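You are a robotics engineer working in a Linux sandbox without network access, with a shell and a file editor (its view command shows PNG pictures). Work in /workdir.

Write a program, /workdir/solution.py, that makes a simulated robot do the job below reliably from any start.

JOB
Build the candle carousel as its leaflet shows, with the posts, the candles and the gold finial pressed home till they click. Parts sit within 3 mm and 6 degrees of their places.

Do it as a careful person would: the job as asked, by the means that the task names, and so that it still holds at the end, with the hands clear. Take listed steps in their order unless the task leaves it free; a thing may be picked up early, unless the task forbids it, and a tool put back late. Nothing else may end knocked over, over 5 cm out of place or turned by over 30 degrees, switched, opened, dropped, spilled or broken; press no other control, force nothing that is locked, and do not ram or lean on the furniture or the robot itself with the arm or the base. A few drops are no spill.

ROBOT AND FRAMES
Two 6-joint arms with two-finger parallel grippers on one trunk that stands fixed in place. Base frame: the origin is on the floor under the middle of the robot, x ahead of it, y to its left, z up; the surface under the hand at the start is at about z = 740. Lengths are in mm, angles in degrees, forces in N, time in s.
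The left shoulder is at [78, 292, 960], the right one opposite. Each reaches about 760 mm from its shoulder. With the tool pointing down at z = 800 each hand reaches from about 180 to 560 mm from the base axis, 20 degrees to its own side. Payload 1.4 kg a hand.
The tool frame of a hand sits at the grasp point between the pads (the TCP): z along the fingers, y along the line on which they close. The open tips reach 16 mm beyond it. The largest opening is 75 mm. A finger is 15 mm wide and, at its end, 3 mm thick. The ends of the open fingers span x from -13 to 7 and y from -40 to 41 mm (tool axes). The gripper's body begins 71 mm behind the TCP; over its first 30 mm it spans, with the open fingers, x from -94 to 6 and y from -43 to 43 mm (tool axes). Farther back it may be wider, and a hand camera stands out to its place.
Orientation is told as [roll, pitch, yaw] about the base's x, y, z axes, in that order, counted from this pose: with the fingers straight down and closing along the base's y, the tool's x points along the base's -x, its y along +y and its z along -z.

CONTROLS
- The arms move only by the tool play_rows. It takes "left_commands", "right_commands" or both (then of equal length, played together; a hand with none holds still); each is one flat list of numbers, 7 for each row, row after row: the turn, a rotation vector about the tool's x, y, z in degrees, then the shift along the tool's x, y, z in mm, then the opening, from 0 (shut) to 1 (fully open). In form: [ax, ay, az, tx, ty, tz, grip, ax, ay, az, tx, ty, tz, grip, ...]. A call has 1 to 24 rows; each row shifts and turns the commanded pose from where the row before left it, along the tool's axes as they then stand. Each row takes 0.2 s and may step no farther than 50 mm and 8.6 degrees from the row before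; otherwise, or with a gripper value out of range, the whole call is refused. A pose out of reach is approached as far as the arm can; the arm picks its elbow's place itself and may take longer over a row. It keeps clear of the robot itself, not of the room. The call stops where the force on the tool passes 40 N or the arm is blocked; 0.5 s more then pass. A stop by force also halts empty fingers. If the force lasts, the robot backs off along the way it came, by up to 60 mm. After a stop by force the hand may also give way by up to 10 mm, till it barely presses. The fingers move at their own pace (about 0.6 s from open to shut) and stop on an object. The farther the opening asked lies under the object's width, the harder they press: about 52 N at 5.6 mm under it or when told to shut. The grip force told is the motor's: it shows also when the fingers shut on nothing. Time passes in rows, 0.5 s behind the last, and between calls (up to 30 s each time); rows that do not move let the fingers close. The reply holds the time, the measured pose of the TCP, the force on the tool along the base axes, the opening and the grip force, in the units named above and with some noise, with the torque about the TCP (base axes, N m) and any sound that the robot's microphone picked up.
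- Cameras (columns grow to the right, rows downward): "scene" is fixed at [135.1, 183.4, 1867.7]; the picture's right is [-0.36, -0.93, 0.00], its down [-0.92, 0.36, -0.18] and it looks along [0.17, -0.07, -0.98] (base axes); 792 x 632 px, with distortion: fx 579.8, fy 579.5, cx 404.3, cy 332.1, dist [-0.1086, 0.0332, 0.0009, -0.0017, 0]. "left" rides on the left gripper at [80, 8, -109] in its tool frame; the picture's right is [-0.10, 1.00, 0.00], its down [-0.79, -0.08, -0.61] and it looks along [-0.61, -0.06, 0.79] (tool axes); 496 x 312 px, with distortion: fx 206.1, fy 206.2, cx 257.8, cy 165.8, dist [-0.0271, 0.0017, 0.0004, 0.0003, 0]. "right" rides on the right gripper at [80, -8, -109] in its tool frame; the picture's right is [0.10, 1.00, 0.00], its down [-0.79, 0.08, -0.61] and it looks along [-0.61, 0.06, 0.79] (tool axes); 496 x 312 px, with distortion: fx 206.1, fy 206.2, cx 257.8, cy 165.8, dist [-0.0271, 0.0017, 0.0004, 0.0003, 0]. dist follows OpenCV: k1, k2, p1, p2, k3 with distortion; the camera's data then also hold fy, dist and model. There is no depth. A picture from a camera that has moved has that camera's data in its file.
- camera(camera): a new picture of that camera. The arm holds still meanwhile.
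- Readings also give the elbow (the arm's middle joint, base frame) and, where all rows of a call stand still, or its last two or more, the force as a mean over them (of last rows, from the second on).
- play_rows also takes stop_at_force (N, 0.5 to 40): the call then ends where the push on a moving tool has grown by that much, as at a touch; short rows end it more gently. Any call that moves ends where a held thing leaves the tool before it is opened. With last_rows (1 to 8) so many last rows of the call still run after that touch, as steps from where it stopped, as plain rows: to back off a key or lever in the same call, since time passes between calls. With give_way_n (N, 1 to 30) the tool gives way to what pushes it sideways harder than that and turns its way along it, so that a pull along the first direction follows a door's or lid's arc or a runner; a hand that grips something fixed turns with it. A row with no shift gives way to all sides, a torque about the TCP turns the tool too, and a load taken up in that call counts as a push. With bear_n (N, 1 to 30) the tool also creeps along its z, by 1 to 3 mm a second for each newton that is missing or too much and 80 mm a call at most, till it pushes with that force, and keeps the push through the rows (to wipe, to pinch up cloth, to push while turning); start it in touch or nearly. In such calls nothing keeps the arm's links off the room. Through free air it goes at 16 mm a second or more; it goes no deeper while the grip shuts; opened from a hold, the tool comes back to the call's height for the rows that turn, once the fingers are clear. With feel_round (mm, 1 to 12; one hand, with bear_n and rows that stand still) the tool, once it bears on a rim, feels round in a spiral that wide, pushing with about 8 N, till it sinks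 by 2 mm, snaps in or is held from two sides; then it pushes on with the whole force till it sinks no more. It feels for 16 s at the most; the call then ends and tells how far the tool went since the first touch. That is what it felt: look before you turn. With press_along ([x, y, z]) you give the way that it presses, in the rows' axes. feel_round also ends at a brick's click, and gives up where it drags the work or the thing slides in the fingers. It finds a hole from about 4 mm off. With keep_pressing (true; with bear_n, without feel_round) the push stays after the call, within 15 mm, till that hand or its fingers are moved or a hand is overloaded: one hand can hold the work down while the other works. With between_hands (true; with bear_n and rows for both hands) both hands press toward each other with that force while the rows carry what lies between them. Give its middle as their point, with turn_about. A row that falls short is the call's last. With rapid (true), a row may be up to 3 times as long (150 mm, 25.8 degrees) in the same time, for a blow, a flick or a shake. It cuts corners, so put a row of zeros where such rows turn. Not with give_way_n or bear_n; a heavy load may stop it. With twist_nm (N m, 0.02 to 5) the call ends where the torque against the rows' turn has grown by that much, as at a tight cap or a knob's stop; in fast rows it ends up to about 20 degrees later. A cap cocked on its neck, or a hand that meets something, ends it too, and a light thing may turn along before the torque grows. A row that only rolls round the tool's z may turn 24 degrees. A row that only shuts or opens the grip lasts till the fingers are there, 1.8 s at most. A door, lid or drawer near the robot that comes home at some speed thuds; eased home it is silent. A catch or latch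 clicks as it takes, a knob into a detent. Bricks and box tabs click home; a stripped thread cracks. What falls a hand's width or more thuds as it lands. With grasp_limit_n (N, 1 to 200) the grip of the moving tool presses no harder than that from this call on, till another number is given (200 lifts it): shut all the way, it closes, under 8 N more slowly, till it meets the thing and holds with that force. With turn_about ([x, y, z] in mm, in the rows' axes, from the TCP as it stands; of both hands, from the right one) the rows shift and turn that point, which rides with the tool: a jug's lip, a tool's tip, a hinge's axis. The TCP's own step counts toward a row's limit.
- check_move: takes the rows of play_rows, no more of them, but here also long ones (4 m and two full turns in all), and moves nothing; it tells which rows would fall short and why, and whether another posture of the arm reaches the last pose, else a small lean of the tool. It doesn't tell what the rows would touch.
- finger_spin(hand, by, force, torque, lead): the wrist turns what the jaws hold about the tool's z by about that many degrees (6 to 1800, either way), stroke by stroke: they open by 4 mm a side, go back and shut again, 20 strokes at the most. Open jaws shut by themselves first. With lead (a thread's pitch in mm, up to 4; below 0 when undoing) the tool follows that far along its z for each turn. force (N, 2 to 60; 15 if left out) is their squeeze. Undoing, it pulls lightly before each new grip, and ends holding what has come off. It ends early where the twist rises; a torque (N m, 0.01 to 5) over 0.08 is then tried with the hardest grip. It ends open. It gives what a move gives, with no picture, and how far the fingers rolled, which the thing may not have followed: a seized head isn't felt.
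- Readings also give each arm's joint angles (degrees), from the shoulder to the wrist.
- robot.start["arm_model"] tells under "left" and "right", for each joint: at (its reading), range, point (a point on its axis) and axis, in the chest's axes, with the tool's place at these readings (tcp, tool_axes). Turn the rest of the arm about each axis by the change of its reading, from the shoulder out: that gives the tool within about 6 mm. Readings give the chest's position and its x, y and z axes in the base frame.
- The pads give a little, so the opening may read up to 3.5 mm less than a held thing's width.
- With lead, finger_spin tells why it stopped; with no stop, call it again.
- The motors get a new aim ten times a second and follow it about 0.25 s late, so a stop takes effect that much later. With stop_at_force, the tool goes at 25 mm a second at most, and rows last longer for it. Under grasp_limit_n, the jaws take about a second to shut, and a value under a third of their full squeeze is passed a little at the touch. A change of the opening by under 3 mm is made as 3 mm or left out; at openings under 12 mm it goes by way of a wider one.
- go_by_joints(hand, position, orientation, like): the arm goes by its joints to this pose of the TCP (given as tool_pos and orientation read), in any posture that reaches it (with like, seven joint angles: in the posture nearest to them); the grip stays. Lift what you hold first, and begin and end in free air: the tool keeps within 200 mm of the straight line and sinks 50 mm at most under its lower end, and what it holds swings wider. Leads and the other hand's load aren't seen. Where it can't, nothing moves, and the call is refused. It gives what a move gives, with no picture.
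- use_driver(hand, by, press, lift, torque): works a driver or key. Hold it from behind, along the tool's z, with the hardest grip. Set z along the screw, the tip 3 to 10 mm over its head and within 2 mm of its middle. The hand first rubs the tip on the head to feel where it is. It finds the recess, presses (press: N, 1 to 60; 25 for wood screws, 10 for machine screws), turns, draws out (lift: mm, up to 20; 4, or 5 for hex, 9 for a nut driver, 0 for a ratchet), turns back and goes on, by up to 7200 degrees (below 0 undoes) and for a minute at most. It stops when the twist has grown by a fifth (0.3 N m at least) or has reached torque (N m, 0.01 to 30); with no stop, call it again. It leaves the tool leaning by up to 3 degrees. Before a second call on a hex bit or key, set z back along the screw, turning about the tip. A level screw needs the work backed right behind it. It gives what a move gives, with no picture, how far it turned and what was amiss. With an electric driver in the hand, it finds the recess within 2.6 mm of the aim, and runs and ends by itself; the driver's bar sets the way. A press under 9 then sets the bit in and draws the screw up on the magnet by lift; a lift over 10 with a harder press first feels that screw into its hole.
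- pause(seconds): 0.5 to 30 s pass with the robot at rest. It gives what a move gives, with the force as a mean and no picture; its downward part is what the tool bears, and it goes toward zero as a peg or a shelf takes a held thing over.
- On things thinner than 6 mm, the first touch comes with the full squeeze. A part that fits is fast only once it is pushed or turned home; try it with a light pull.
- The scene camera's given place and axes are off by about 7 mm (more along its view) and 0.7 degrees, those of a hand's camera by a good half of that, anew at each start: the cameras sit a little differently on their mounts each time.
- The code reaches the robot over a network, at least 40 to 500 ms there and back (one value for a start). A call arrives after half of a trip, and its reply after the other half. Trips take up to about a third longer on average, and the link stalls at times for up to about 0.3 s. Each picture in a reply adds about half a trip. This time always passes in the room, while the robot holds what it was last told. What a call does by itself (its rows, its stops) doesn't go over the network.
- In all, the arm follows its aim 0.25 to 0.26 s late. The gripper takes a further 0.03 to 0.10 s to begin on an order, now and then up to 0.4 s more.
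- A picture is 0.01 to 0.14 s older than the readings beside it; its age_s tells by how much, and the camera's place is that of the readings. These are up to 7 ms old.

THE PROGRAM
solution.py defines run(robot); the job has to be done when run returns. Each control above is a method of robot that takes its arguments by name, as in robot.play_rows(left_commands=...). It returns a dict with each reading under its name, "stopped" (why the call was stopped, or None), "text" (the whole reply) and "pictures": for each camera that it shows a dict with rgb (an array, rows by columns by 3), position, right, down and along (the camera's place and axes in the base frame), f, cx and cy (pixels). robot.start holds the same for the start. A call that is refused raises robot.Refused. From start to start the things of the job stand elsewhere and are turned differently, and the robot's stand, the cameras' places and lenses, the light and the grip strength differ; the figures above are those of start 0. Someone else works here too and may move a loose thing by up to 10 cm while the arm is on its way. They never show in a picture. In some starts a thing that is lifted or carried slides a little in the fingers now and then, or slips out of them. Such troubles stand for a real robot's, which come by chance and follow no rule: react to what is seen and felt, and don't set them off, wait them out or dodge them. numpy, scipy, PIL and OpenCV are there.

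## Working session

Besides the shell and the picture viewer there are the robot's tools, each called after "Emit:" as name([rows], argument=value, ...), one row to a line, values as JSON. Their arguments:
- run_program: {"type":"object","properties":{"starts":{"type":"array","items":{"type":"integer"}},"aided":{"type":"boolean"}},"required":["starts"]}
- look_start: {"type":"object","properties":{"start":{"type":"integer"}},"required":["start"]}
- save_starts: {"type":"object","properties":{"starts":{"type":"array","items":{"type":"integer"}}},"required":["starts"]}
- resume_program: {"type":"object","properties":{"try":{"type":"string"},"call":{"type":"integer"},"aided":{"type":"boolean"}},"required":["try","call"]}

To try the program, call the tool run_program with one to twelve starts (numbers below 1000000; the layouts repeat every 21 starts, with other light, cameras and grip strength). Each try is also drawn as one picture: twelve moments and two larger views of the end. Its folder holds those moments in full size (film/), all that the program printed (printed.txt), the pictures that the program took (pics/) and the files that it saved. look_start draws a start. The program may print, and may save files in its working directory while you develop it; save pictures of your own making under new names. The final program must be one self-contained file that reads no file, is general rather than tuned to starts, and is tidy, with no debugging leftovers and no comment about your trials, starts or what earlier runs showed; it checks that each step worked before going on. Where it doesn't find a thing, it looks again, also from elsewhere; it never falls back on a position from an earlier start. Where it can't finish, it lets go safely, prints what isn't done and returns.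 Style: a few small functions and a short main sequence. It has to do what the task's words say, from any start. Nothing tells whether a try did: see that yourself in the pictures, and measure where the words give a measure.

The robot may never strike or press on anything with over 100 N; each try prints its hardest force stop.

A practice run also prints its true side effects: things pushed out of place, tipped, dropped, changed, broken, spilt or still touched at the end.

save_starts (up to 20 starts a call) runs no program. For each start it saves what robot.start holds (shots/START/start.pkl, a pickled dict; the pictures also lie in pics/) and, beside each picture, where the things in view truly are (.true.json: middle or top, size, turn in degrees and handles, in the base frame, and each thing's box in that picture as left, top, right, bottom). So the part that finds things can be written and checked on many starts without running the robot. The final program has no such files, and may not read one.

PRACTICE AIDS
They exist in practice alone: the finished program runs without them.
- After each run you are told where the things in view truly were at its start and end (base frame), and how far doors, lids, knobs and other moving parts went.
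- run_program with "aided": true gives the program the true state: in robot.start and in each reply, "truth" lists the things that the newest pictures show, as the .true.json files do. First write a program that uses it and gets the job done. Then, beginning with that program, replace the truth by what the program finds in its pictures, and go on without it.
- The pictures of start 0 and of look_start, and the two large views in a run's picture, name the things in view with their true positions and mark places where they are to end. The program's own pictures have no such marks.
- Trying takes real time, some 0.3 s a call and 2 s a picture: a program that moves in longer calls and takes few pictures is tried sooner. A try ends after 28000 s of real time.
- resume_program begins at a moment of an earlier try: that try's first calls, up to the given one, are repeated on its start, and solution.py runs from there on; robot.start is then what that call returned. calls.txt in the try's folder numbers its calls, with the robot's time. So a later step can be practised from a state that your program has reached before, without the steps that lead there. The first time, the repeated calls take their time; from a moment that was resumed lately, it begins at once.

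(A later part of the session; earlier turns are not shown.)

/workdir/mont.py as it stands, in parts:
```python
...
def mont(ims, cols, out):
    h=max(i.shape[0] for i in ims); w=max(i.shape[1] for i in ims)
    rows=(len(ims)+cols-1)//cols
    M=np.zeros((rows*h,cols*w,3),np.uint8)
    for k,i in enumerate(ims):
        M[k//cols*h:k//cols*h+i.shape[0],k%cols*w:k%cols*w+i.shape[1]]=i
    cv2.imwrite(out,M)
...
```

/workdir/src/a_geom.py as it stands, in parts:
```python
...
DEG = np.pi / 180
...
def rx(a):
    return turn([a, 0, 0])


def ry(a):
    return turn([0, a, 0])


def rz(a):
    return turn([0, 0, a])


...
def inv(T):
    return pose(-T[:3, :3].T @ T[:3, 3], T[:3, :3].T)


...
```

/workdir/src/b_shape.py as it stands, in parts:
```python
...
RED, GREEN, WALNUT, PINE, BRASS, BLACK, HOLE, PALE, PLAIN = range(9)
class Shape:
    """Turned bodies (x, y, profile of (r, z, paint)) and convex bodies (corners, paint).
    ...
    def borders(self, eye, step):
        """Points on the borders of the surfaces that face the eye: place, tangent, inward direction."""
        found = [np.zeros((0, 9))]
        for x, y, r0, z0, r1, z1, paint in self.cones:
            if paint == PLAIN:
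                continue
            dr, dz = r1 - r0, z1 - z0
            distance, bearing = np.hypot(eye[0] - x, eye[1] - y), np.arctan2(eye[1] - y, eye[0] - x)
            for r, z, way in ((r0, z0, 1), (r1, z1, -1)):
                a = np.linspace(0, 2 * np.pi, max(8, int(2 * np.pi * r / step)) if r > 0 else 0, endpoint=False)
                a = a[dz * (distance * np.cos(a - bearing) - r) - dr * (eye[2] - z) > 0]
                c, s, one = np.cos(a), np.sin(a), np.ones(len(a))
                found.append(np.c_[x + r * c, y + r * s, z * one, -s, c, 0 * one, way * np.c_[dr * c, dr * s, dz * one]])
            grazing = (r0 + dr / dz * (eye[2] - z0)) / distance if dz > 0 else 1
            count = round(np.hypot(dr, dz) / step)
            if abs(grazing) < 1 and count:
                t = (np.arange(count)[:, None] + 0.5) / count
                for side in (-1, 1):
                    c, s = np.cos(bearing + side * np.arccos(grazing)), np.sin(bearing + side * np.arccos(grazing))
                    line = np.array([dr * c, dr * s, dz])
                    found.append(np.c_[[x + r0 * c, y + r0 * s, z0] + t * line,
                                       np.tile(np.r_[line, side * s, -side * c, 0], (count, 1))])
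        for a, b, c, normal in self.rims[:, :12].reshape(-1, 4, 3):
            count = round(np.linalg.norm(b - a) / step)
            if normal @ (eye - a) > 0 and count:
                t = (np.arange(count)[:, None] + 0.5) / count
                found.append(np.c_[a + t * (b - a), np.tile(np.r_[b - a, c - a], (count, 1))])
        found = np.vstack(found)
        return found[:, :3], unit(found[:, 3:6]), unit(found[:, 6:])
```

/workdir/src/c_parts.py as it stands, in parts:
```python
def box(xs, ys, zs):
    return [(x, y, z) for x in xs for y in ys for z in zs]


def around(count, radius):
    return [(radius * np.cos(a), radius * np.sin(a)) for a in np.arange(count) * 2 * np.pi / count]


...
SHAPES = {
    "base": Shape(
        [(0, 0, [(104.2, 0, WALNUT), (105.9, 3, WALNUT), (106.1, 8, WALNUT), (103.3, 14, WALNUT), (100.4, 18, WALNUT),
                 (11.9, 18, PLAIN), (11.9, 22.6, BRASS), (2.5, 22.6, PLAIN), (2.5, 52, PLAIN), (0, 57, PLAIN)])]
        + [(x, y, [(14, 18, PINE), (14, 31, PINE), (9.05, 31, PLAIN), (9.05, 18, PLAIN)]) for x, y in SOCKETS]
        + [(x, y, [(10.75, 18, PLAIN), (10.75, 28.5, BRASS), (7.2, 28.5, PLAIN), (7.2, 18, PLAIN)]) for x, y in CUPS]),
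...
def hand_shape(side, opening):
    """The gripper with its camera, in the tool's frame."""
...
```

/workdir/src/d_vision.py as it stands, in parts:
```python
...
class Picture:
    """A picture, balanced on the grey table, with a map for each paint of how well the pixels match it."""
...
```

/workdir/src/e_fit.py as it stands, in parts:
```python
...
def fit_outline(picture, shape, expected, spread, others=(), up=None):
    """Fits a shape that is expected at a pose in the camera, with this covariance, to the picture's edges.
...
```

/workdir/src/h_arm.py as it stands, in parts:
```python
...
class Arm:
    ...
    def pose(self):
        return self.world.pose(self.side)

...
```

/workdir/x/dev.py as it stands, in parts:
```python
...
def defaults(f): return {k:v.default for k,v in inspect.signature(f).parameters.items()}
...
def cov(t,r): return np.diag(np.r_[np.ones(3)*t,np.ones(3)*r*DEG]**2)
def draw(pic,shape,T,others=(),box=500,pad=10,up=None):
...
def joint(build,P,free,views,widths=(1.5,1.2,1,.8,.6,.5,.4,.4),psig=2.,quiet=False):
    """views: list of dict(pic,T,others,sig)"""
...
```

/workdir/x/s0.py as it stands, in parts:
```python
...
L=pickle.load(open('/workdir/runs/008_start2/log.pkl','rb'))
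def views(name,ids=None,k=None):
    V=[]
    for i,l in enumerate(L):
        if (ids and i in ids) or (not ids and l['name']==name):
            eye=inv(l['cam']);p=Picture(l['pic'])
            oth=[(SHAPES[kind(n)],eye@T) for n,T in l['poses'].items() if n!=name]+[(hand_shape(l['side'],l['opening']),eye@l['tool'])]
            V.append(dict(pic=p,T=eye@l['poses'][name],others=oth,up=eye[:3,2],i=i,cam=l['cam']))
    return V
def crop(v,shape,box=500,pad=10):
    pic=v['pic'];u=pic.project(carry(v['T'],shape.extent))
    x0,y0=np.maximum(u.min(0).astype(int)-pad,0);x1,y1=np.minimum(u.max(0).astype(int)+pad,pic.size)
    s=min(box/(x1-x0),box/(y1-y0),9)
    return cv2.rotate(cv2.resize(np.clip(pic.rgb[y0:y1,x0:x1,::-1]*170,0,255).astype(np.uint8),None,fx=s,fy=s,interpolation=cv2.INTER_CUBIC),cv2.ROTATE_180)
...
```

View /workdir/v/a.png

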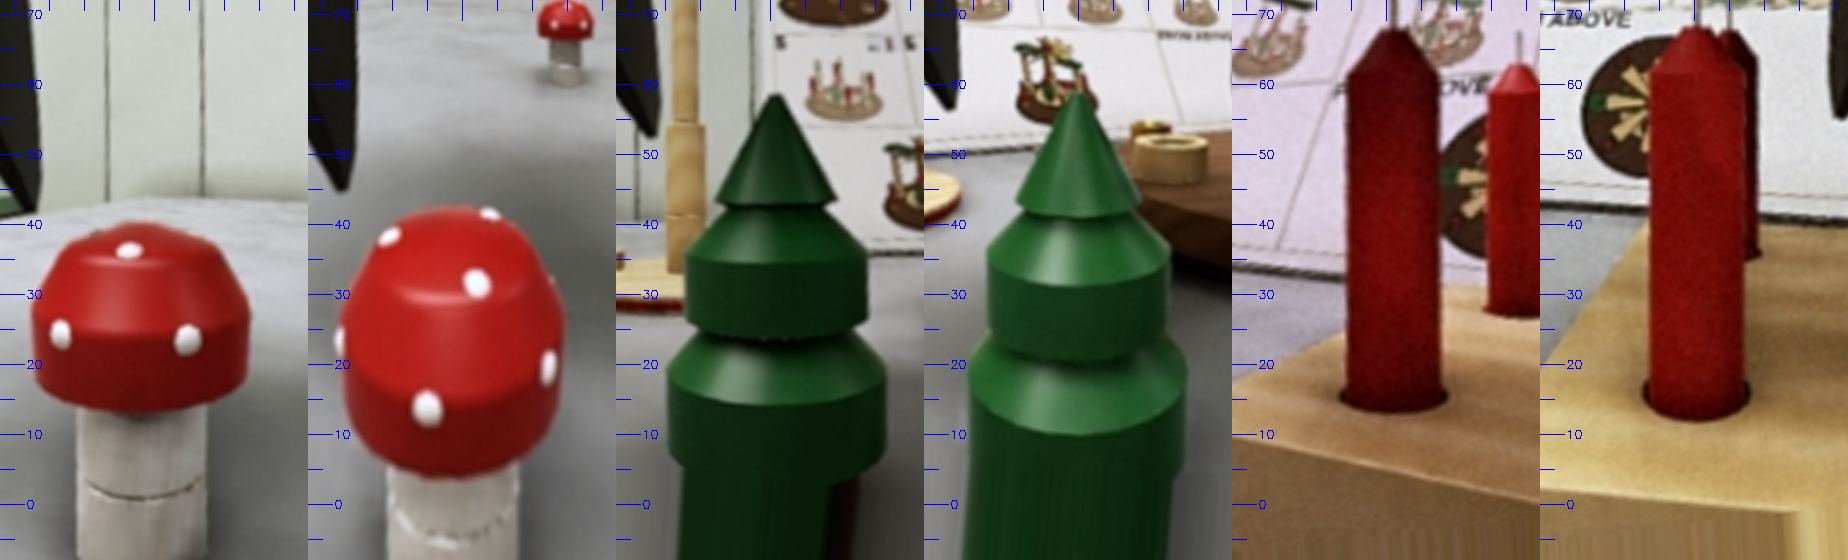

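View /workdir/v/b.png

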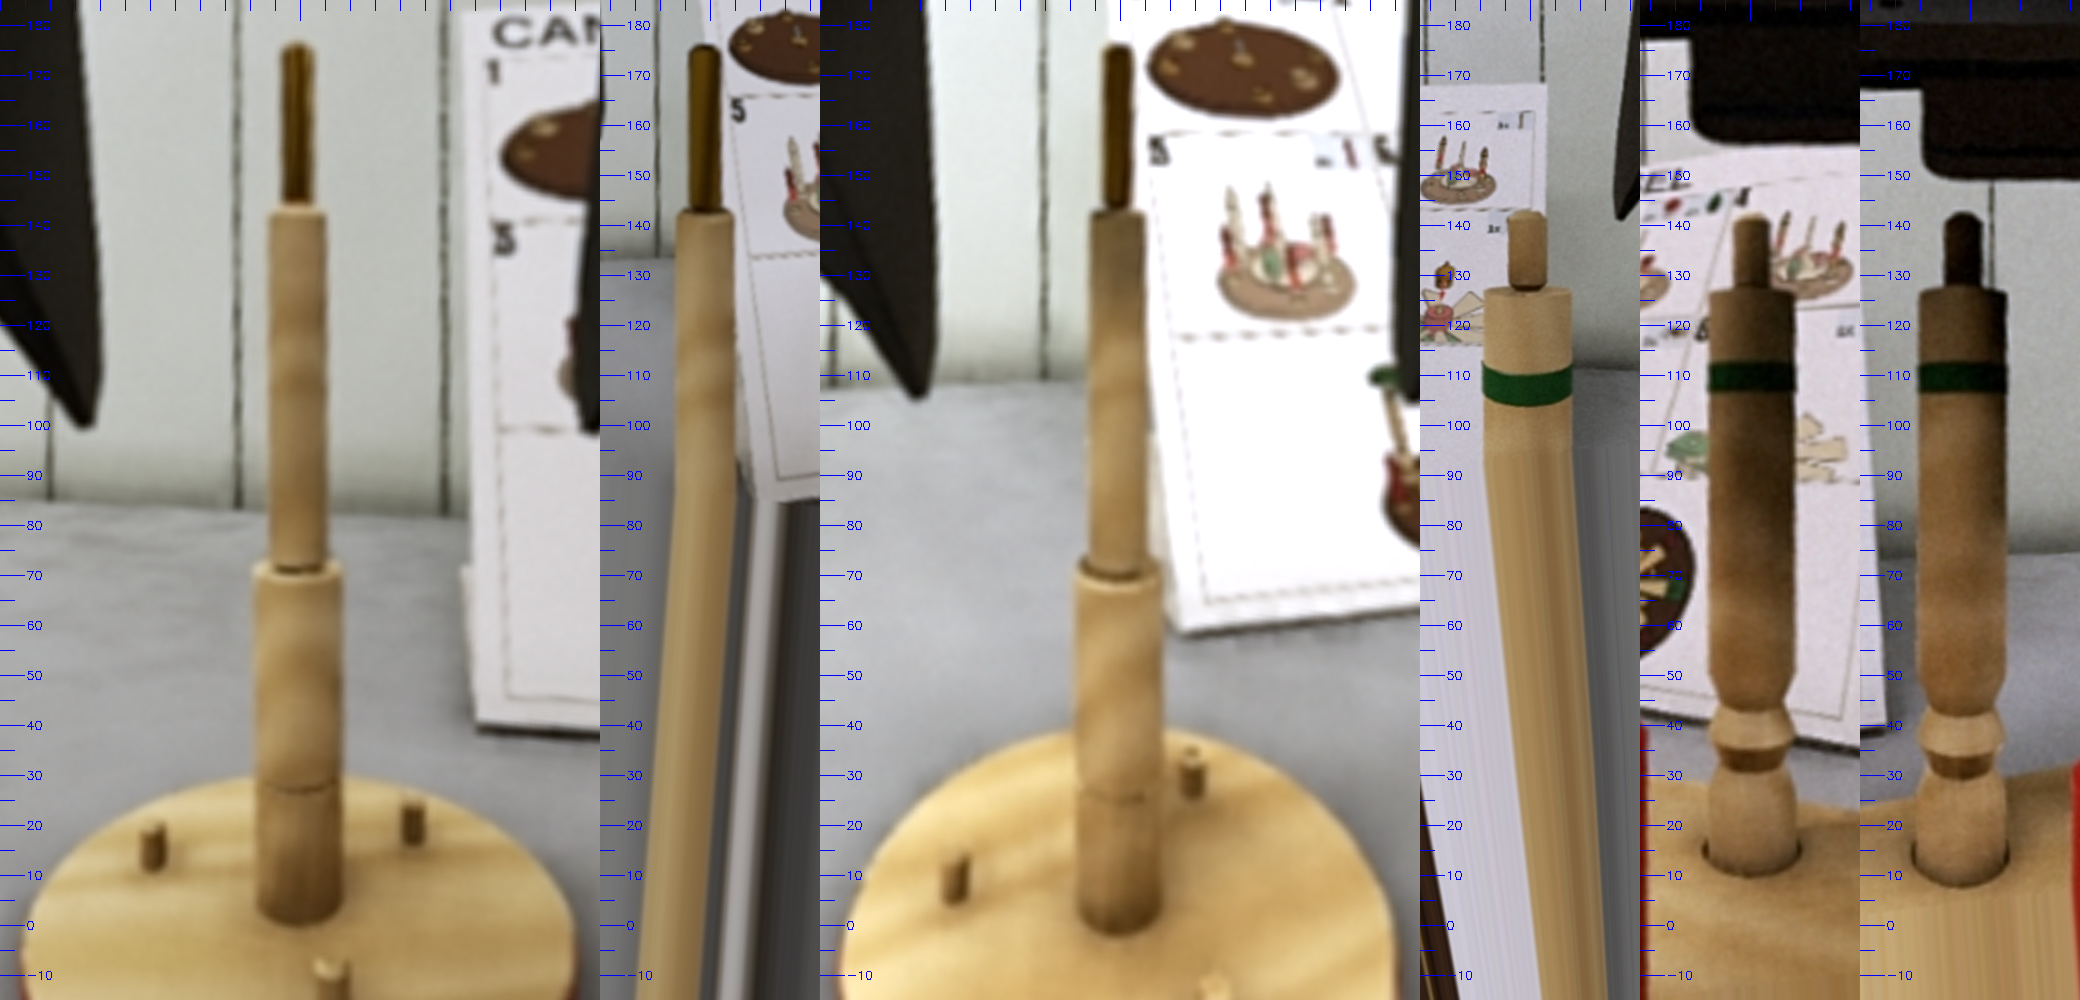

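```bash
cd /workdir/x && cat > s2.py <<'E'
from s0 import *
def toad(rs=9.3,z1=23,R=15.5,z2=32,r3=10.5,z3=41.5,r4=3,H=46):
    return Shape([(0,0,[(0,0,PLAIN),(rs,0,PALE),(rs,z1,RED),(R,z1,RED),(R,z2,RED),(r3,z3,RED),(r4,H,RED),(0,H,0)])])
def tree(rs=9.3,z1=12,R=15.5,z2=21,r3=10,z3=29,R2=13,z4=38,r5=7,z5=46,R3=8.8,r6=.8,H=62):
    return Shape([(0,0,[(0,0,PLAIN),(rs,0,WALNUT),(rs,z1,GREEN),(R,z1,GREEN),(R,z2,GREEN),(r3,z3,GREEN),(R2,z3,GREEN),(R2,z4,GREEN),(r5,z5,GREEN),(R3,z5,GREEN),(r6,H,GREEN),(0,H,0)])])
def tt(R=53,h=7,r1=9,z1=72,r2=6,z2=146,r3=3,H=179,pr=2.7,ph=16,pd=34,pa=0):
    return Shape([(0,0,[(0,0,PLAIN),(R,0,RED),(R,h,PINE),(r1,h,PINE),(r1,z1,PINE),(r2,z1,PINE),(r2,z2,PINE),(r3,z2,BRASS),(r3,H-1,BRASS),(r3-1,H,BRASS),(0,H,0)])]+[(*(rz(pa*DEG)[:2,:2]@p),[(pr,h,PINE),(pr,ph,PINE),(0,ph,0)]) for p in around(3,pd)])
def prefit(V,sh,sd=6):
    for v in V:
        r=fit_outline(v['pic'],sh,v['T'],cov(sd,1),v['others'],v['up'])
        if r: v['T']=r[0];v['sig']=cov(5,.7);print(v['i'],round(r[3],2),end='; ')
    print()
if __name__=='__main__':
  ims=[]
  for n,f,free in (('toadstool 1',toad,'rs z1 z2 r3 z3 r4 H'),('tree',tree,'rs z1 z2 r3 z3 R2 z4 r5 z5 R3 H')):
    V=views(n);prefit(V,f());P=joint(f,defaults(f),free.split(),V,widths=(2.5,2,1.5,1.2,1,.8,.6,.5,.4,.4))
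    ims+=[draw(v['pic'],f(**P),v['T'],v['others'],380,up=v['up']) for v in V[:5]]+[np.zeros((9,9,3),np.uint8)]*(5-len(V))
  V=views('turntable');ims+=[draw(v['pic'],tt(),v['T'],v['others'],380,up=v['up']) for v in V[:5]]
  mont(ims,5,'/workdir/v/a.png')
E
python3 s2.py
```

```text
10 0.75; 11 0.57; 12 0.64; 13 0.56; 
rms 0.245 found 0.79 rs=9.49 z1=26.66~0.2 z2=36.26~0.2 r3=11.64 z3=43.34~0.2 r4=2.99~0.4 H=46.91~0.2
14 0.9; 15 0.74; 16 0.72; 17 0.78; 18 0.67; 
rms 0.294 found 0.85 rs=9.30~2.0 z1=11.79~0.8 z2=22.15~0.8 r3=9.13~1.7 z3=29.30~0.8 R2=12.97 z4=38.25~0.8 r5=6.13 z5=45.50~0.8 R3=9.01 H=61.06~0.8
```

View /workdir/v/a.png

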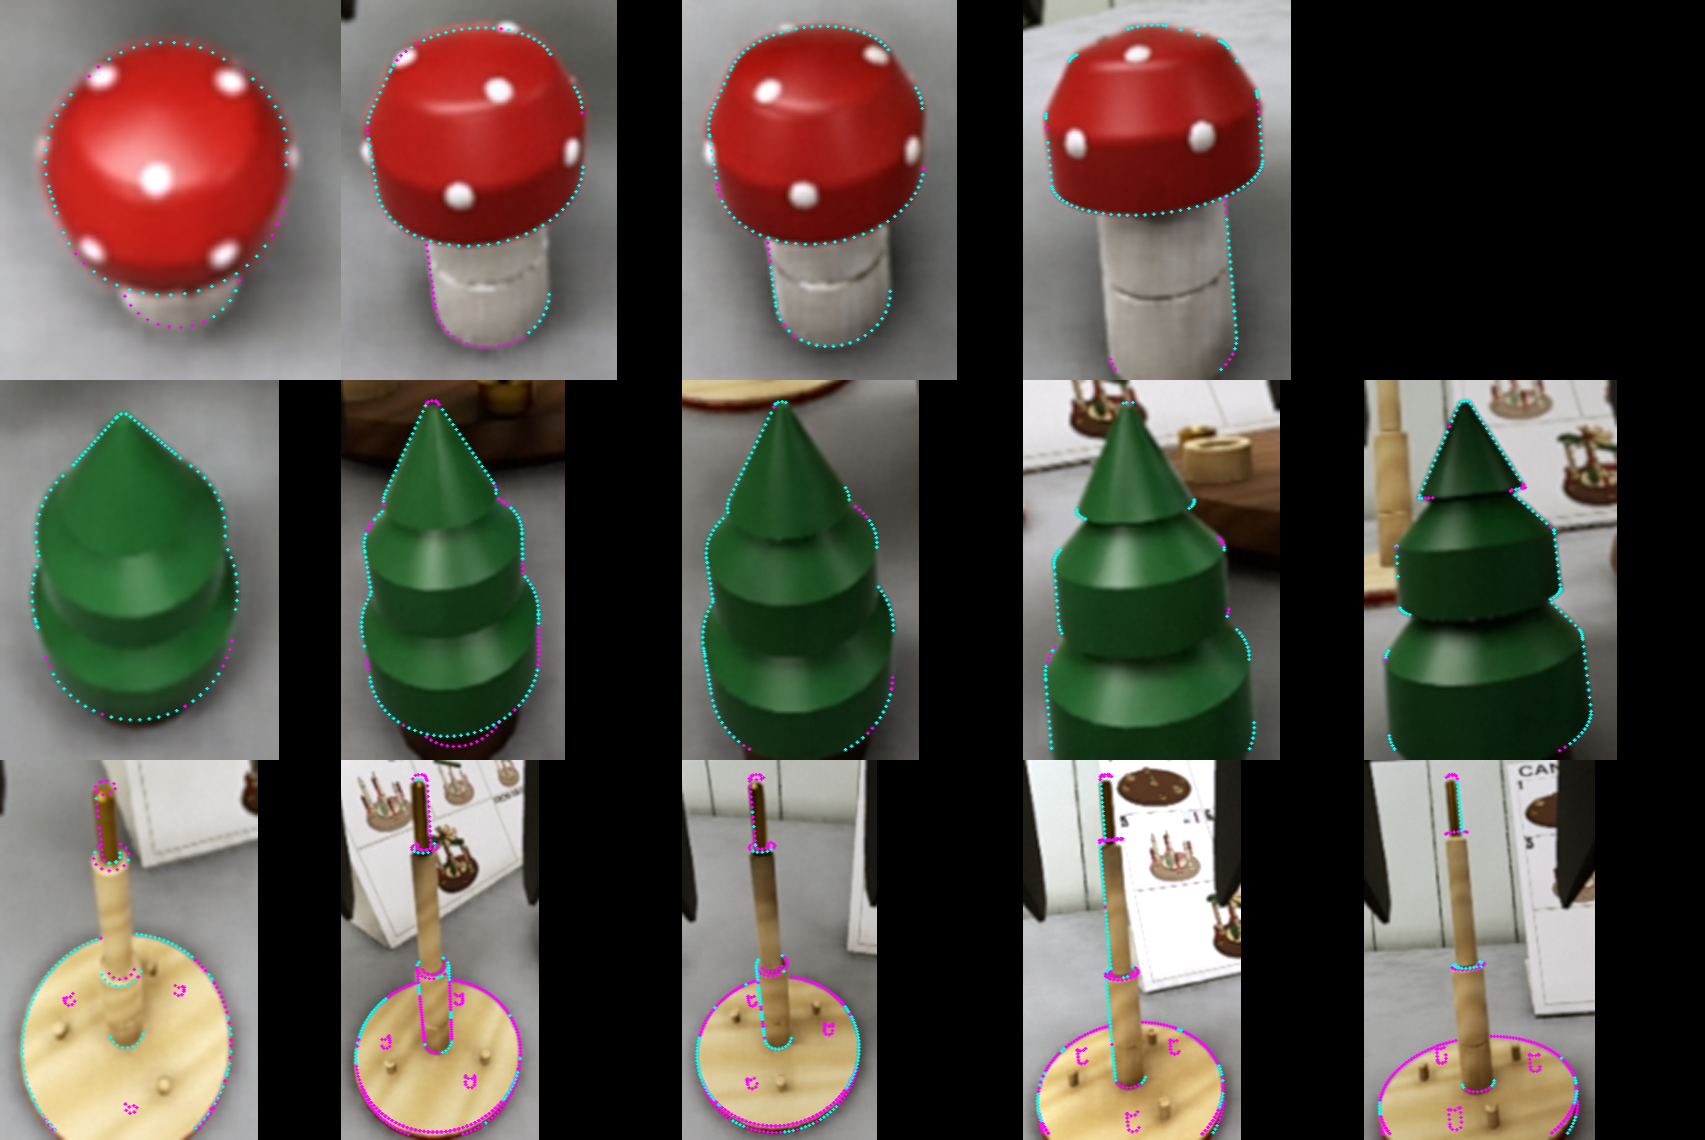

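```bash
cd /workdir/x && sed -i 's/np.tile(np.r_\[line, side \* s, -side \* c, 0\], (count, 1))/np.tile(np.r_[line, -c, -s, 0], (count, 1))/' ../src/b_shape.py && cat > s3.py <<'E'
from s2 import *
def post(r=9,za=29,r1=7,z1=35,rb=9.6,z2=40,r3=7,z3=46,z4=54,g1=111,g2=117,zs=132,rt=4,H=146):
    return Shape([(0,0,[(0,0,PLAIN),(r,0,PINE),(r,za,PINE),(r1,z1,PINE),(rb,z2,PINE),(r3,z3,PINE),(r,z4,PINE),(r,g1,GREEN),(r,g2,PINE),(r,zs,PINE),(rt,zs,PINE),(rt,H-1,PINE),(rt-1,H,PINE),(0,H,0)])])
def candle(r=7,z1=60,rt=1.5,H=66):
    return Shape([(0,0,[(0,0,RED),(r,0,RED),(r,z1,RED),(rt,H,RED),(0,H,0)])])
if __name__=='__main__':
  ims=[]
  for n,f,free,P0 in (('toadstool 1',toad,'rs z1 z2 r3 z3 r4',{}),('tree',tree,'rs z1 z2 r3 z3 R2 z4 r5 z5 R3 r6',{}),('turntable',tt,'h r1 z1 r2 z2 r3 H pr ph pd',dict(pa=30)),('post 1',post,'r za r1 z1 rb z2 r3 z3 z4 g1 g2 zs rt',{}),('candle 1',candle,'r z1 rt',{})):
    P={**defaults(f),**P0};V=views(n);prefit(V,f(**P));P=joint(f,P,free.split(),V,widths=(2.5,2,1.5,1.2,1,.8,.6,.5,.4,.4))
    print([ (v['cam']@v['T'])[:3,3].round(1).tolist() for v in V])
    if n in('turntable','post 1','candle 1'): ims+=[draw(v['pic'],f(**P),v['T'],v['others'],520,up=v['up'])[:,:330] for v in V[:6]]+[np.zeros((9,9,3),np.uint8)]*(6-len(V))
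  mont(ims,6,'/workdir/v/a.png')
E
python3 s3.py
```

```text
10 0.74; 11 0.61; 12 0.61; 13 0.57; 
rms 0.263 found 0.80 rs=9.46 z1=26.21 z2=35.53 r3=11.46 z3=42.88 r4=3.65~0.3
[[385.9, 448.1, 730.9], [386.0, 448.4, 732.2], [385.6, 450.0, 733.5], [386.8, 449.8, 733.4]]
14 0.91; 15 0.75; 16 0.75; 17 0.69; 18 0.75; 
rms 0.303 found 0.86 rs=9.30~2.0 z1=12.85 z2=23.52 r3=9.12~0.2 z3=30.32 R2=12.96 z4=39.75 r5=6.16 z5=46.62 R3=9.08 r6=1.14
[[382.7, 191.7, 736.5], [382.4, 191.6, 737.1], [383.4, 191.6, 735.7], [383.3, 191.7, 736.4], [382.6, 191.0, 736.5]]
3 0.81; 4 0.67; 5 0.72; 6 0.75; 7 0.8; 8 0.7; 9 0.83; 
rms 0.258 found 0.77 h=5.94~0.2 r1=8.71 z1=72.24~0.2 r2=5.87 z2=144.19~0.2 r3=3.18 H=177.08~0.2 pr=2.61 ph=15.14~0.2 pd=32.95
[[562.3, 237.6, 739.7], [561.8, 238.2, 739.7], [562.1, 237.0, 738.8], [562.0, 237.2, 738.9], [561.9, 237.1, 738.9], [559.6, 237.9, 738.8], [561.2, 237.9, 739.9]]
34 0.62; 35 0.72; 36 0.54; 37 0.64; 38 0.66; 39 0.71; 40 0.52; 
rms 0.239 found 0.67 r=9.08 za=28.88~0.9 r1=6.37 z1=34.41~0.8 rb=9.10 z2=40.49~0.7 r3=6.55 z3=46.70~0.7 z4=52.96~0.7 g1=109.86~0.3 g2=115.81~0.2 zs=130.06 rt=4.01
[[599.9, -222.9, 742.6], [600.4, -219.1, 739.8], [599.9, -221.3, 741.6], [600.0, -221.2, 741.6], [599.2, -222.1, 741.7], [597.8, -221.2, 741.0], [600.1, -221.6, 741.4]]
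41 0.99; 42 0.97; 43 0.97; 44 0.94; 
rms 0.183 found 0.96 r=6.97~0.2 z1=59.35~0.2 rt=1.95
[[531.2, -172.0, 745.2], [530.9, -170.4, 745.6], [531.0, -171.6, 747.3], [531.7, -170.7, 747.2]]
```

View /workdir/v/a.png

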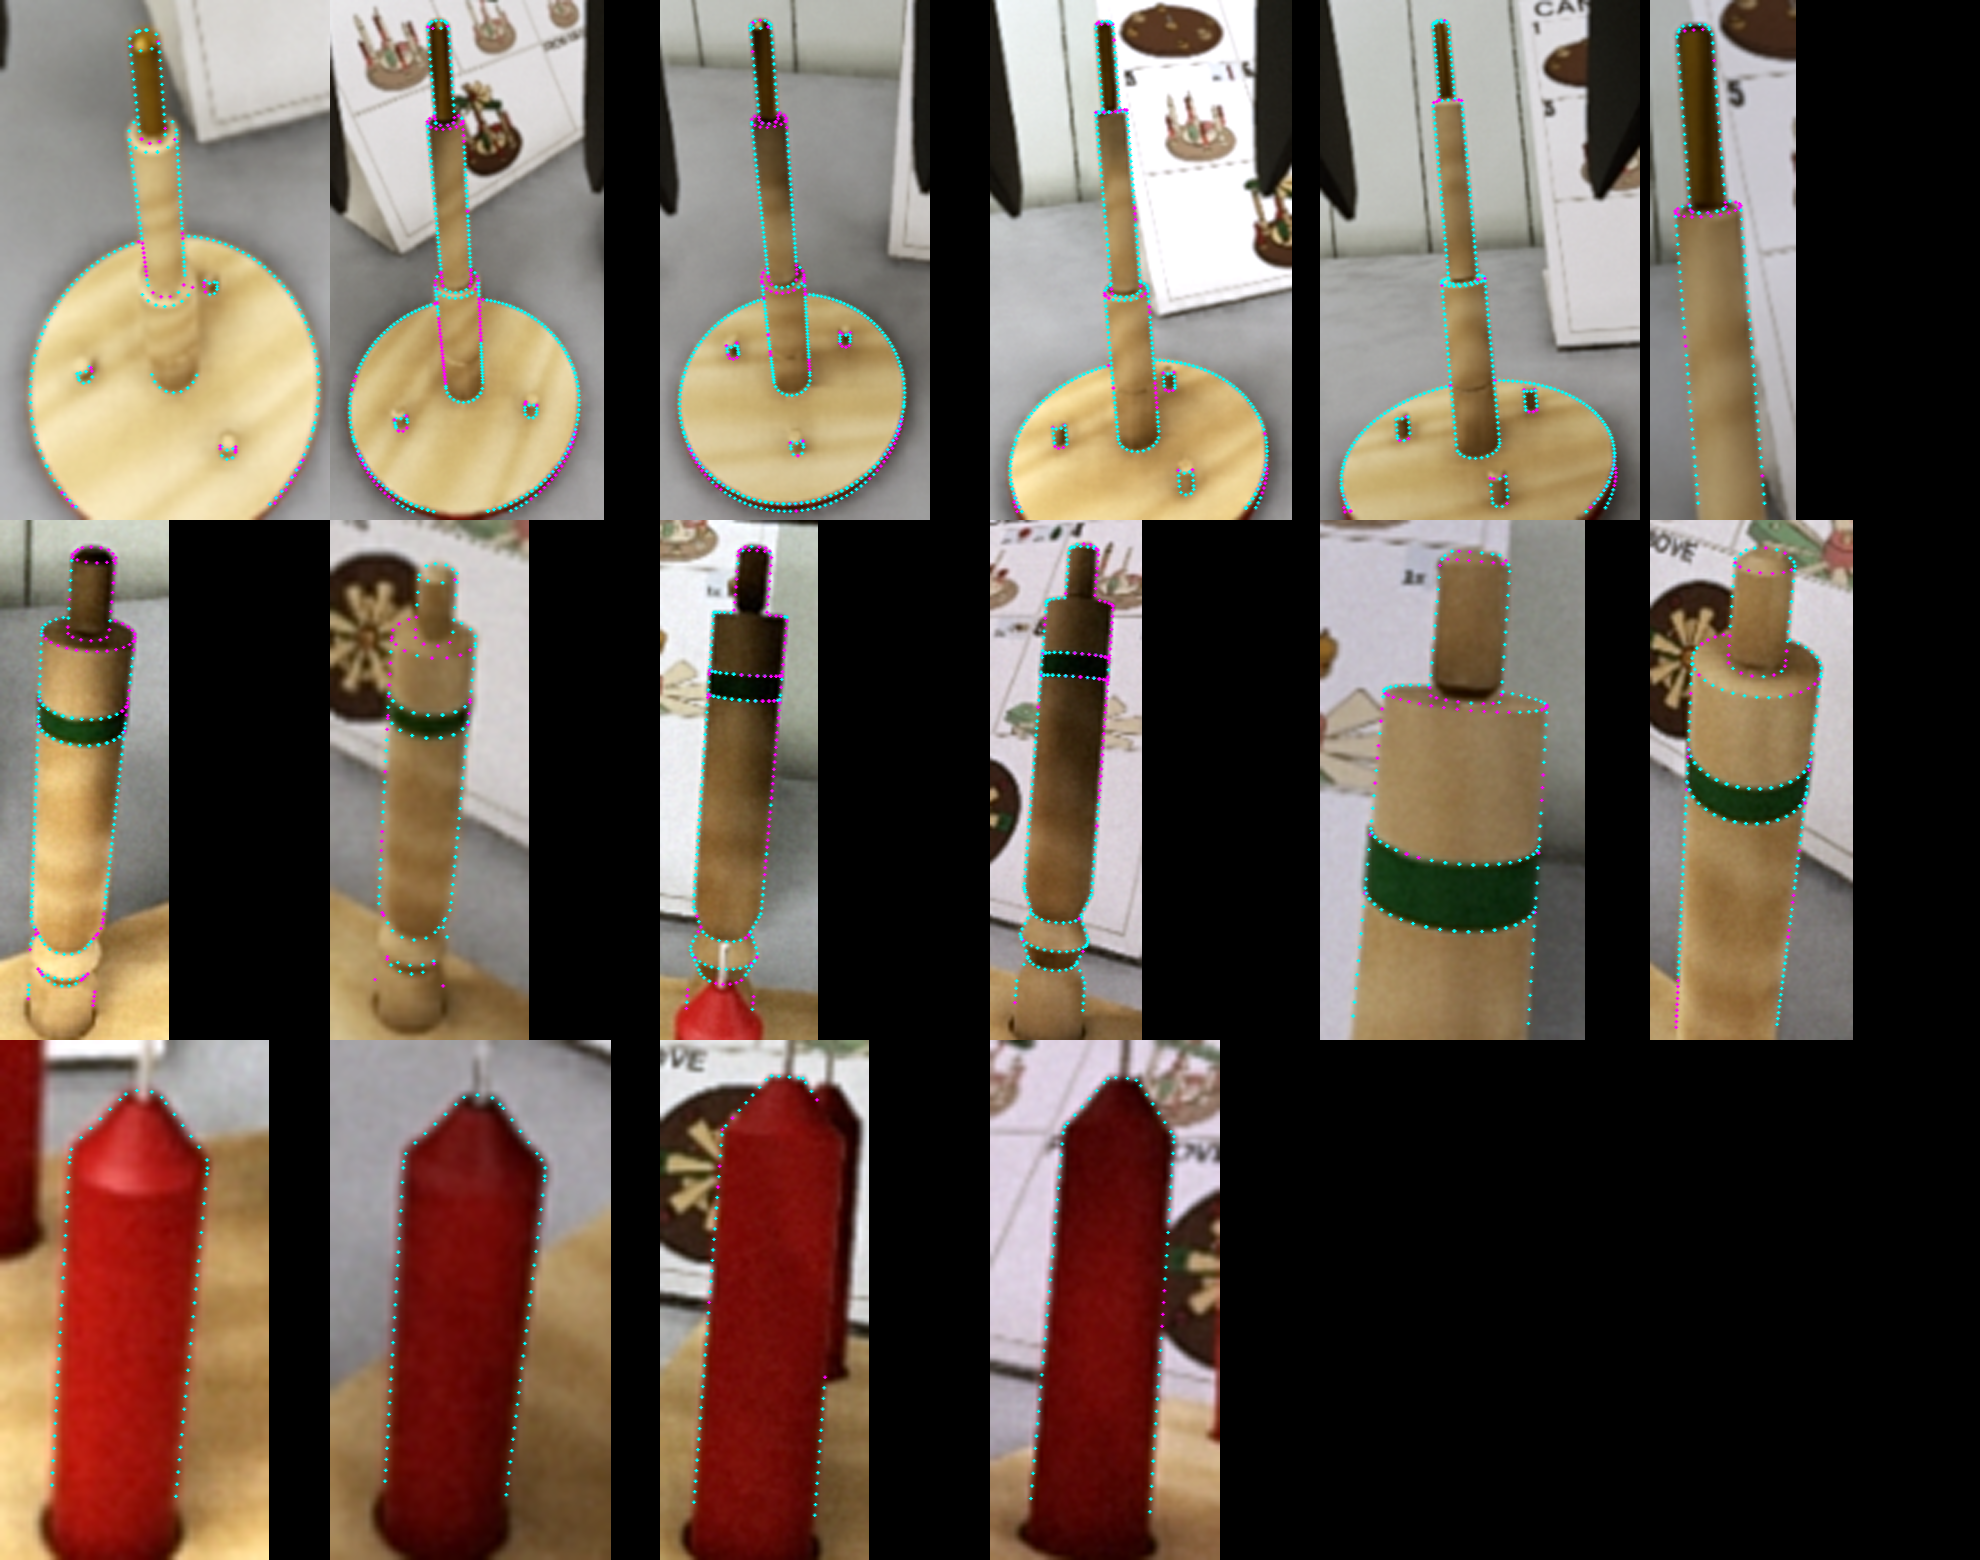

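```bash
cd /workdir/x && cat > s4.py <<'E'
from s0 import *
ims=[]
for n,ids in (('finial',[19,20,21,22]),('bridge',[23,24,25]),('fan',[26,27,28]),('block',[29,31])):
    for v in views(n,ids):
        im=crop(v,SHAPES[n],480);ims.append(im)
mont(ims,4,'/workdir/v/a.png')
ims=[]
for i in (3,12,21,29):
    l=L[i];p=Picture(l['pic']);T=inv(l['cam'])@l['tool'];ims.append(draw(p,hand_shape(l['side'],l['opening']),T,(),900))
mont(ims,2,'/workdir/v/b.png')
E
python3 s4.py
```

```text
(no output)
```

View /workdir/v/a.png

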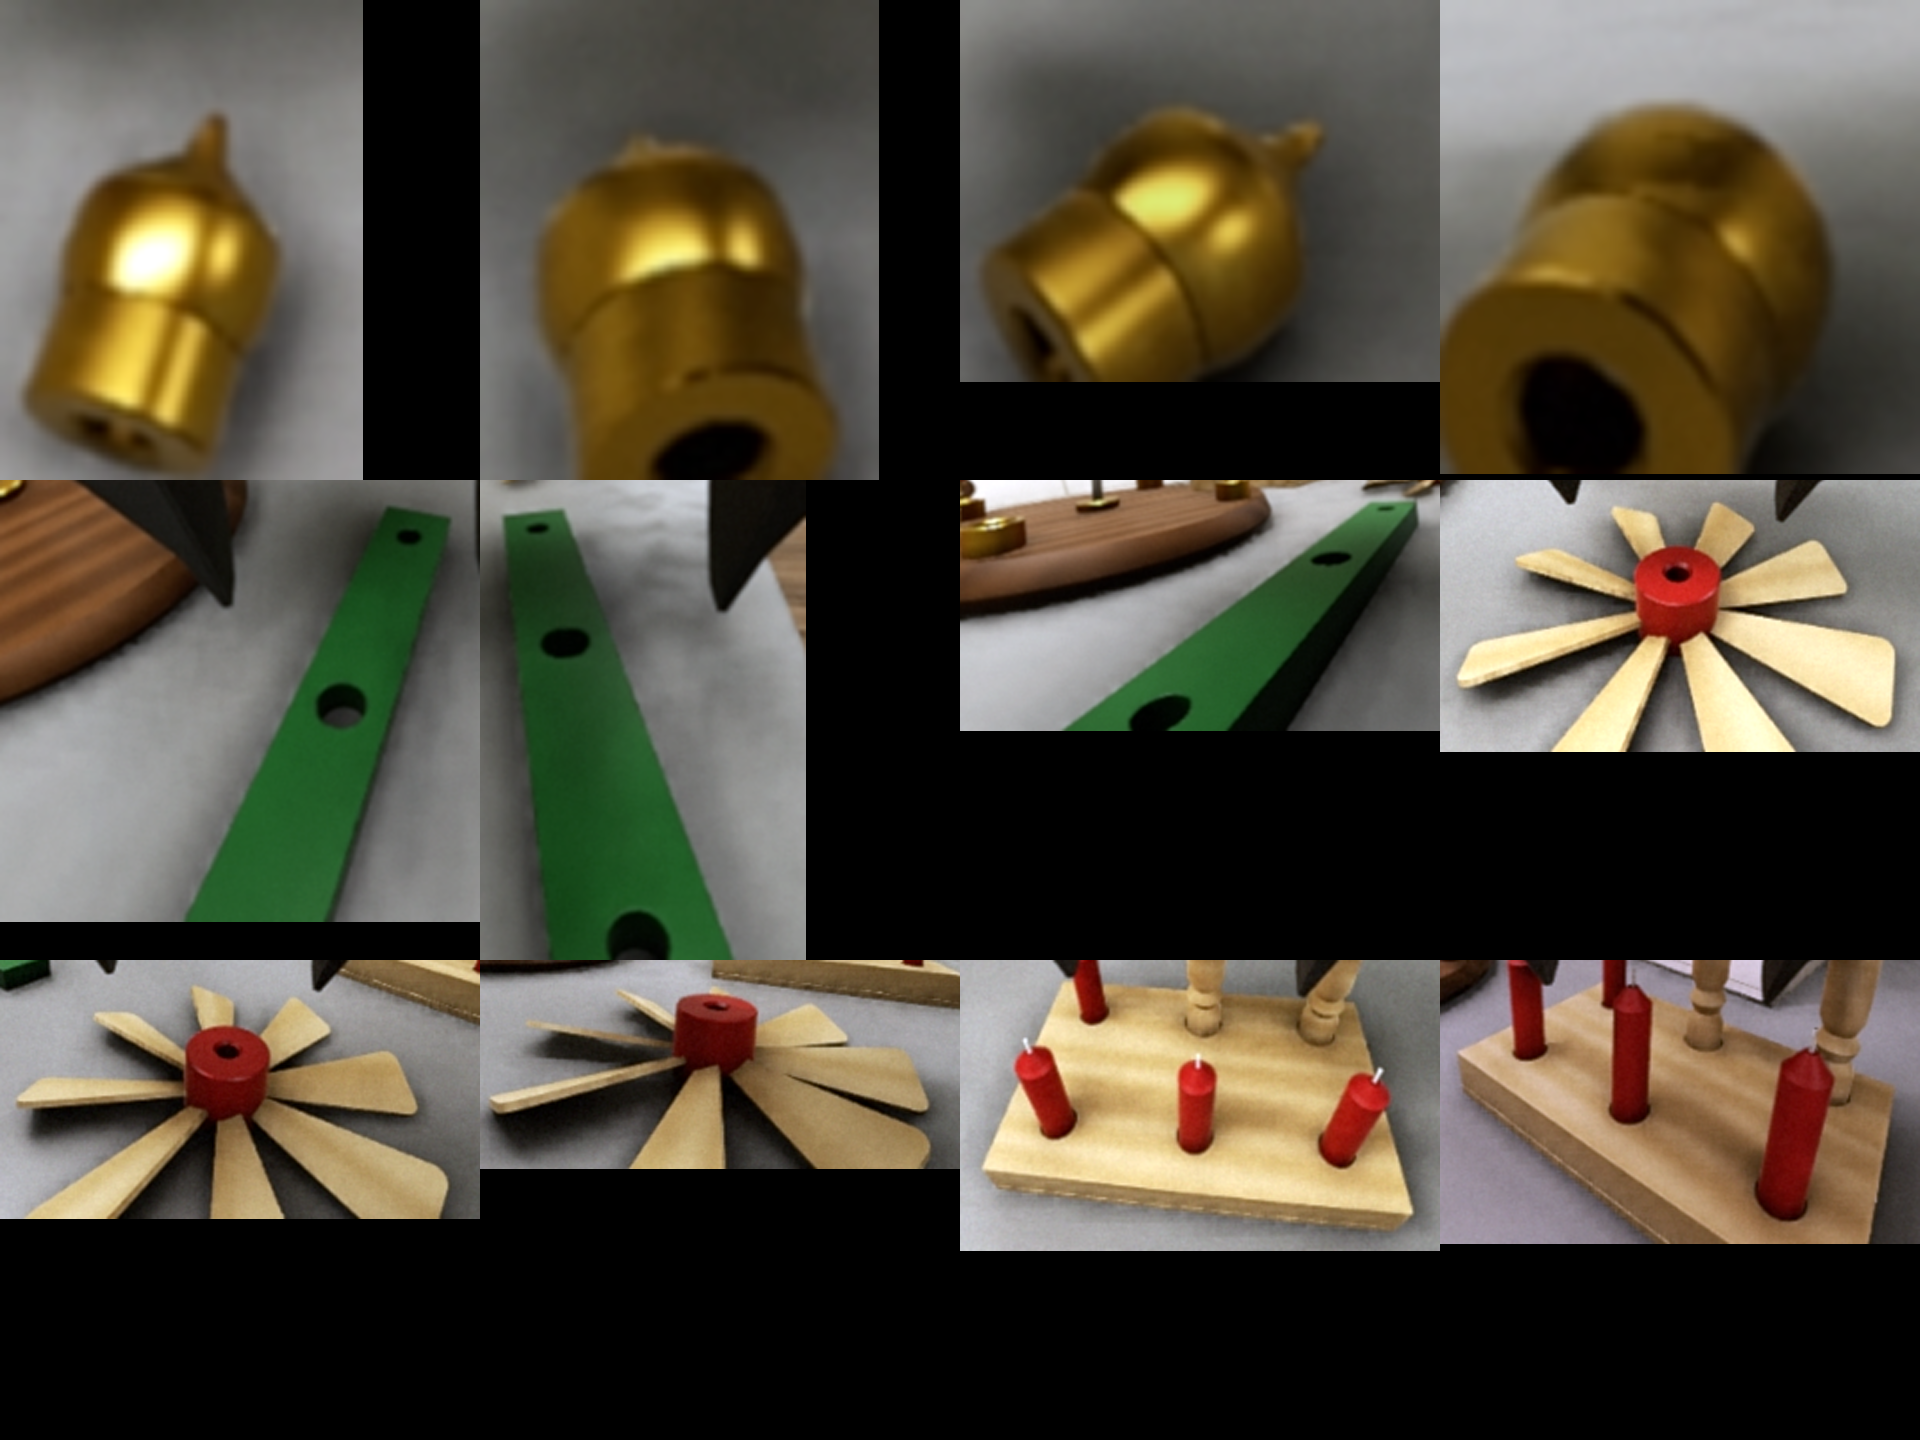

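View /workdir/v/b.png

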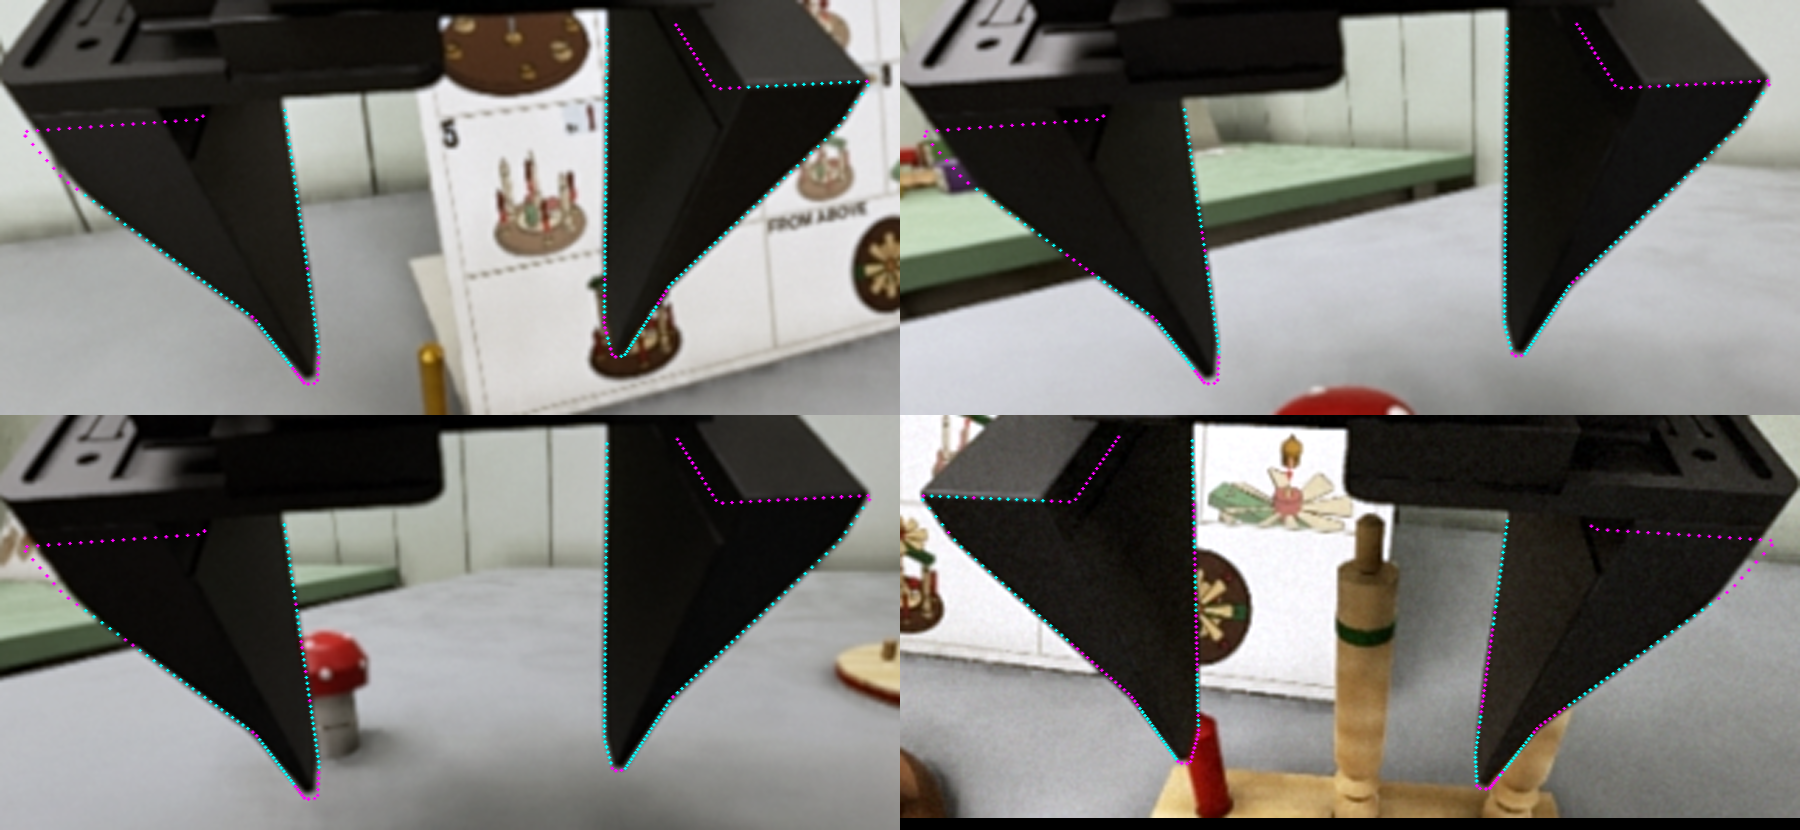

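```bash
cd /workdir/x && cat > s5.py <<'E'
from s3 import *
def fin(rb=4,r=9,z1=11,r2=9.8,r3=11,z3=17,r4=10.3,z4=21,r5=7.5,z5=25.5,r6=2.6,z6=29,r7=1,H=36):
    return Shape([(0,0,[(0,10,PLAIN),(rb,10,PLAIN),(rb,0,BRASS),(r,0,BRASS),(r,z1,BRASS),(r2,z1+1,BRASS),(r3,z3,BRASS),(r4,z4,BRASS),(r5,z5,BRASS),(r6,z6,BRASS),(r7,H,BRASS),(0,H,0)])])
def bridge(l=96,w=14,h=14,d=78,r1=4.6,r2=7):
    return Shape([(x,0,[(r+.6,h+.1,PLAIN),(r,h+.1,HOLE),(0,h+.1,0)][1:]) for x,r in((-d,r1),(0,r2),(d,r1))],[(box((-l,l),(-w,w),(0,h)),GREEN)])
def fan(r=13,H=24,rb=4,zb=9,w0=4,w1=12.5,R=69,pitch=25,th=1,a0=0,r0=11):
    def blade(a):
        c=np.array([(x,s*w,t*th) for x,w in((r0,w0),(R,w1)) for s in(-1,1) for t in(-1,1)])
        return (c@rx(pitch*DEG).T+[0,0,zb])@rz(a+a0*DEG).T,PINE
    return Shape([(0,0,[(0,0,RED),(r,0,RED),(r,H,RED),(rb,H,PLAIN),(rb,5,PLAIN)])],[blade(k*np.pi/4) for k in range(8)])
def block(l=85,w=52,h=23): return Shape(hulls=[(box((-l,l),(-w,w),(0,h)),PINE)])
if __name__=='__main__':
  ims=[]
  for l in L[1:]:
    R=rz(166*DEG)@ry(-84*DEG);l['poses']['finial']=pose(np.array([311,339,746])-17*R[:,2],R)
  for n,f,free,P0 in (('finial',fin,'rb r z1 r2 z3 r4 r5 z5 z6 H',{}),('bridge',bridge,'w h r1 r2 d',{}),('fan',fan,'r rb zb w0 w1 R pitch',{}),('block',block,'w h',{})):
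    P={**defaults(f),**P0};V=views(n)
    if n=='fan':
        best=[]
        for a0 in(0,11,22.5,34):
            for pitch in(25,-25):
                best.append((sum(fit_outline(v['pic'],f(a0=a0,pitch=pitch),v['T'],cov(4,1),v['others'],v['up'])[3] for v in V),a0,pitch))
        print(sorted(best)[::-1]);P['a0'],P['pitch']=max(best)[1:]
    prefit(V,f(**P),4);P=joint(f,P,free.split(),V,widths=(2.5,2,1.5,1.2,1,.8,.6,.5,.4,.4))
    print([ (v['cam']@v['T'])[:3,3].round(1).tolist() for v in V])
    ims+=[draw(v['pic'],f(**P),v['T'],v['others'],480,up=v['up'])[:400] for v in V[:4]]+[np.zeros((9,9,3),np.uint8)]*(4-len(V))
  mont(ims,4,'/workdir/v/a.png')
E
python3 s5.py
```

```text
19 0.56; 20 0.72; 21 0.37; 22 0.63; 
rms 0.312 found 0.62 rb=3.82 r=9.40 z1=12.26~0.2 r2=10.41 z3=15.98~0.4 r4=10.78 r5=7.24~1.1 z5=24.86~1.1 z6=29.26~0.2 H=34.93~0.2
[[295.0, 343.2, 742.6], [295.2, 343.0, 745.1], [297.8, 346.2, 741.0], [294.9, 342.9, 745.6]]
23 0.72; 24 0.88; 25 0.87; 
rms 0.175 found 0.83 w=13.95 h=13.25 r1=4.89 r2=7.07 d=78.38~0.2
[[306.1, 26.1, 736.8], [306.4, 26.1, 737.2], [306.4, 25.6, 737.9]]
[(np.float64(2.157613825386356), 0, 25), (np.float64(2.010215024550689), 34, 25), (np.float64(1.6743045932284524), 11, 25), (np.float64(0.8074532037456986), 34, -25), (np.float64(0.5793328368822084), 0, -25), (np.float64(0.5353550126765535), 11, -25), (np.float64(0.33918207561406466), 22.5, -25), (np.float64(0.2429068404893034), 22.5, 25)]
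26 0.76; 27 0.74; 28 0.66; 
rms 0.265 found 0.82 r=14.39~0.2 rb=3.53 zb=8.16~0.2 w0=3.63 w1=12.68~0.2 R=68.13~0.8 pitch=23.79
[[370.3, -199.9, 738.4], [369.8, -201.4, 737.1], [369.1, -200.5, 736.0]]
29 0.87; 30 0.87; 31 0.62; 32 0.84; 33 0.89; 
rms 0.237 found 0.80 w=51.67 h=22.69
[[567.7, -226.6, 737.2], [567.9, -226.2, 737.9], [567.7, -226.1, 737.2], [568.5, -226.5, 737.0], [568.1, -226.7, 736.2]]
```

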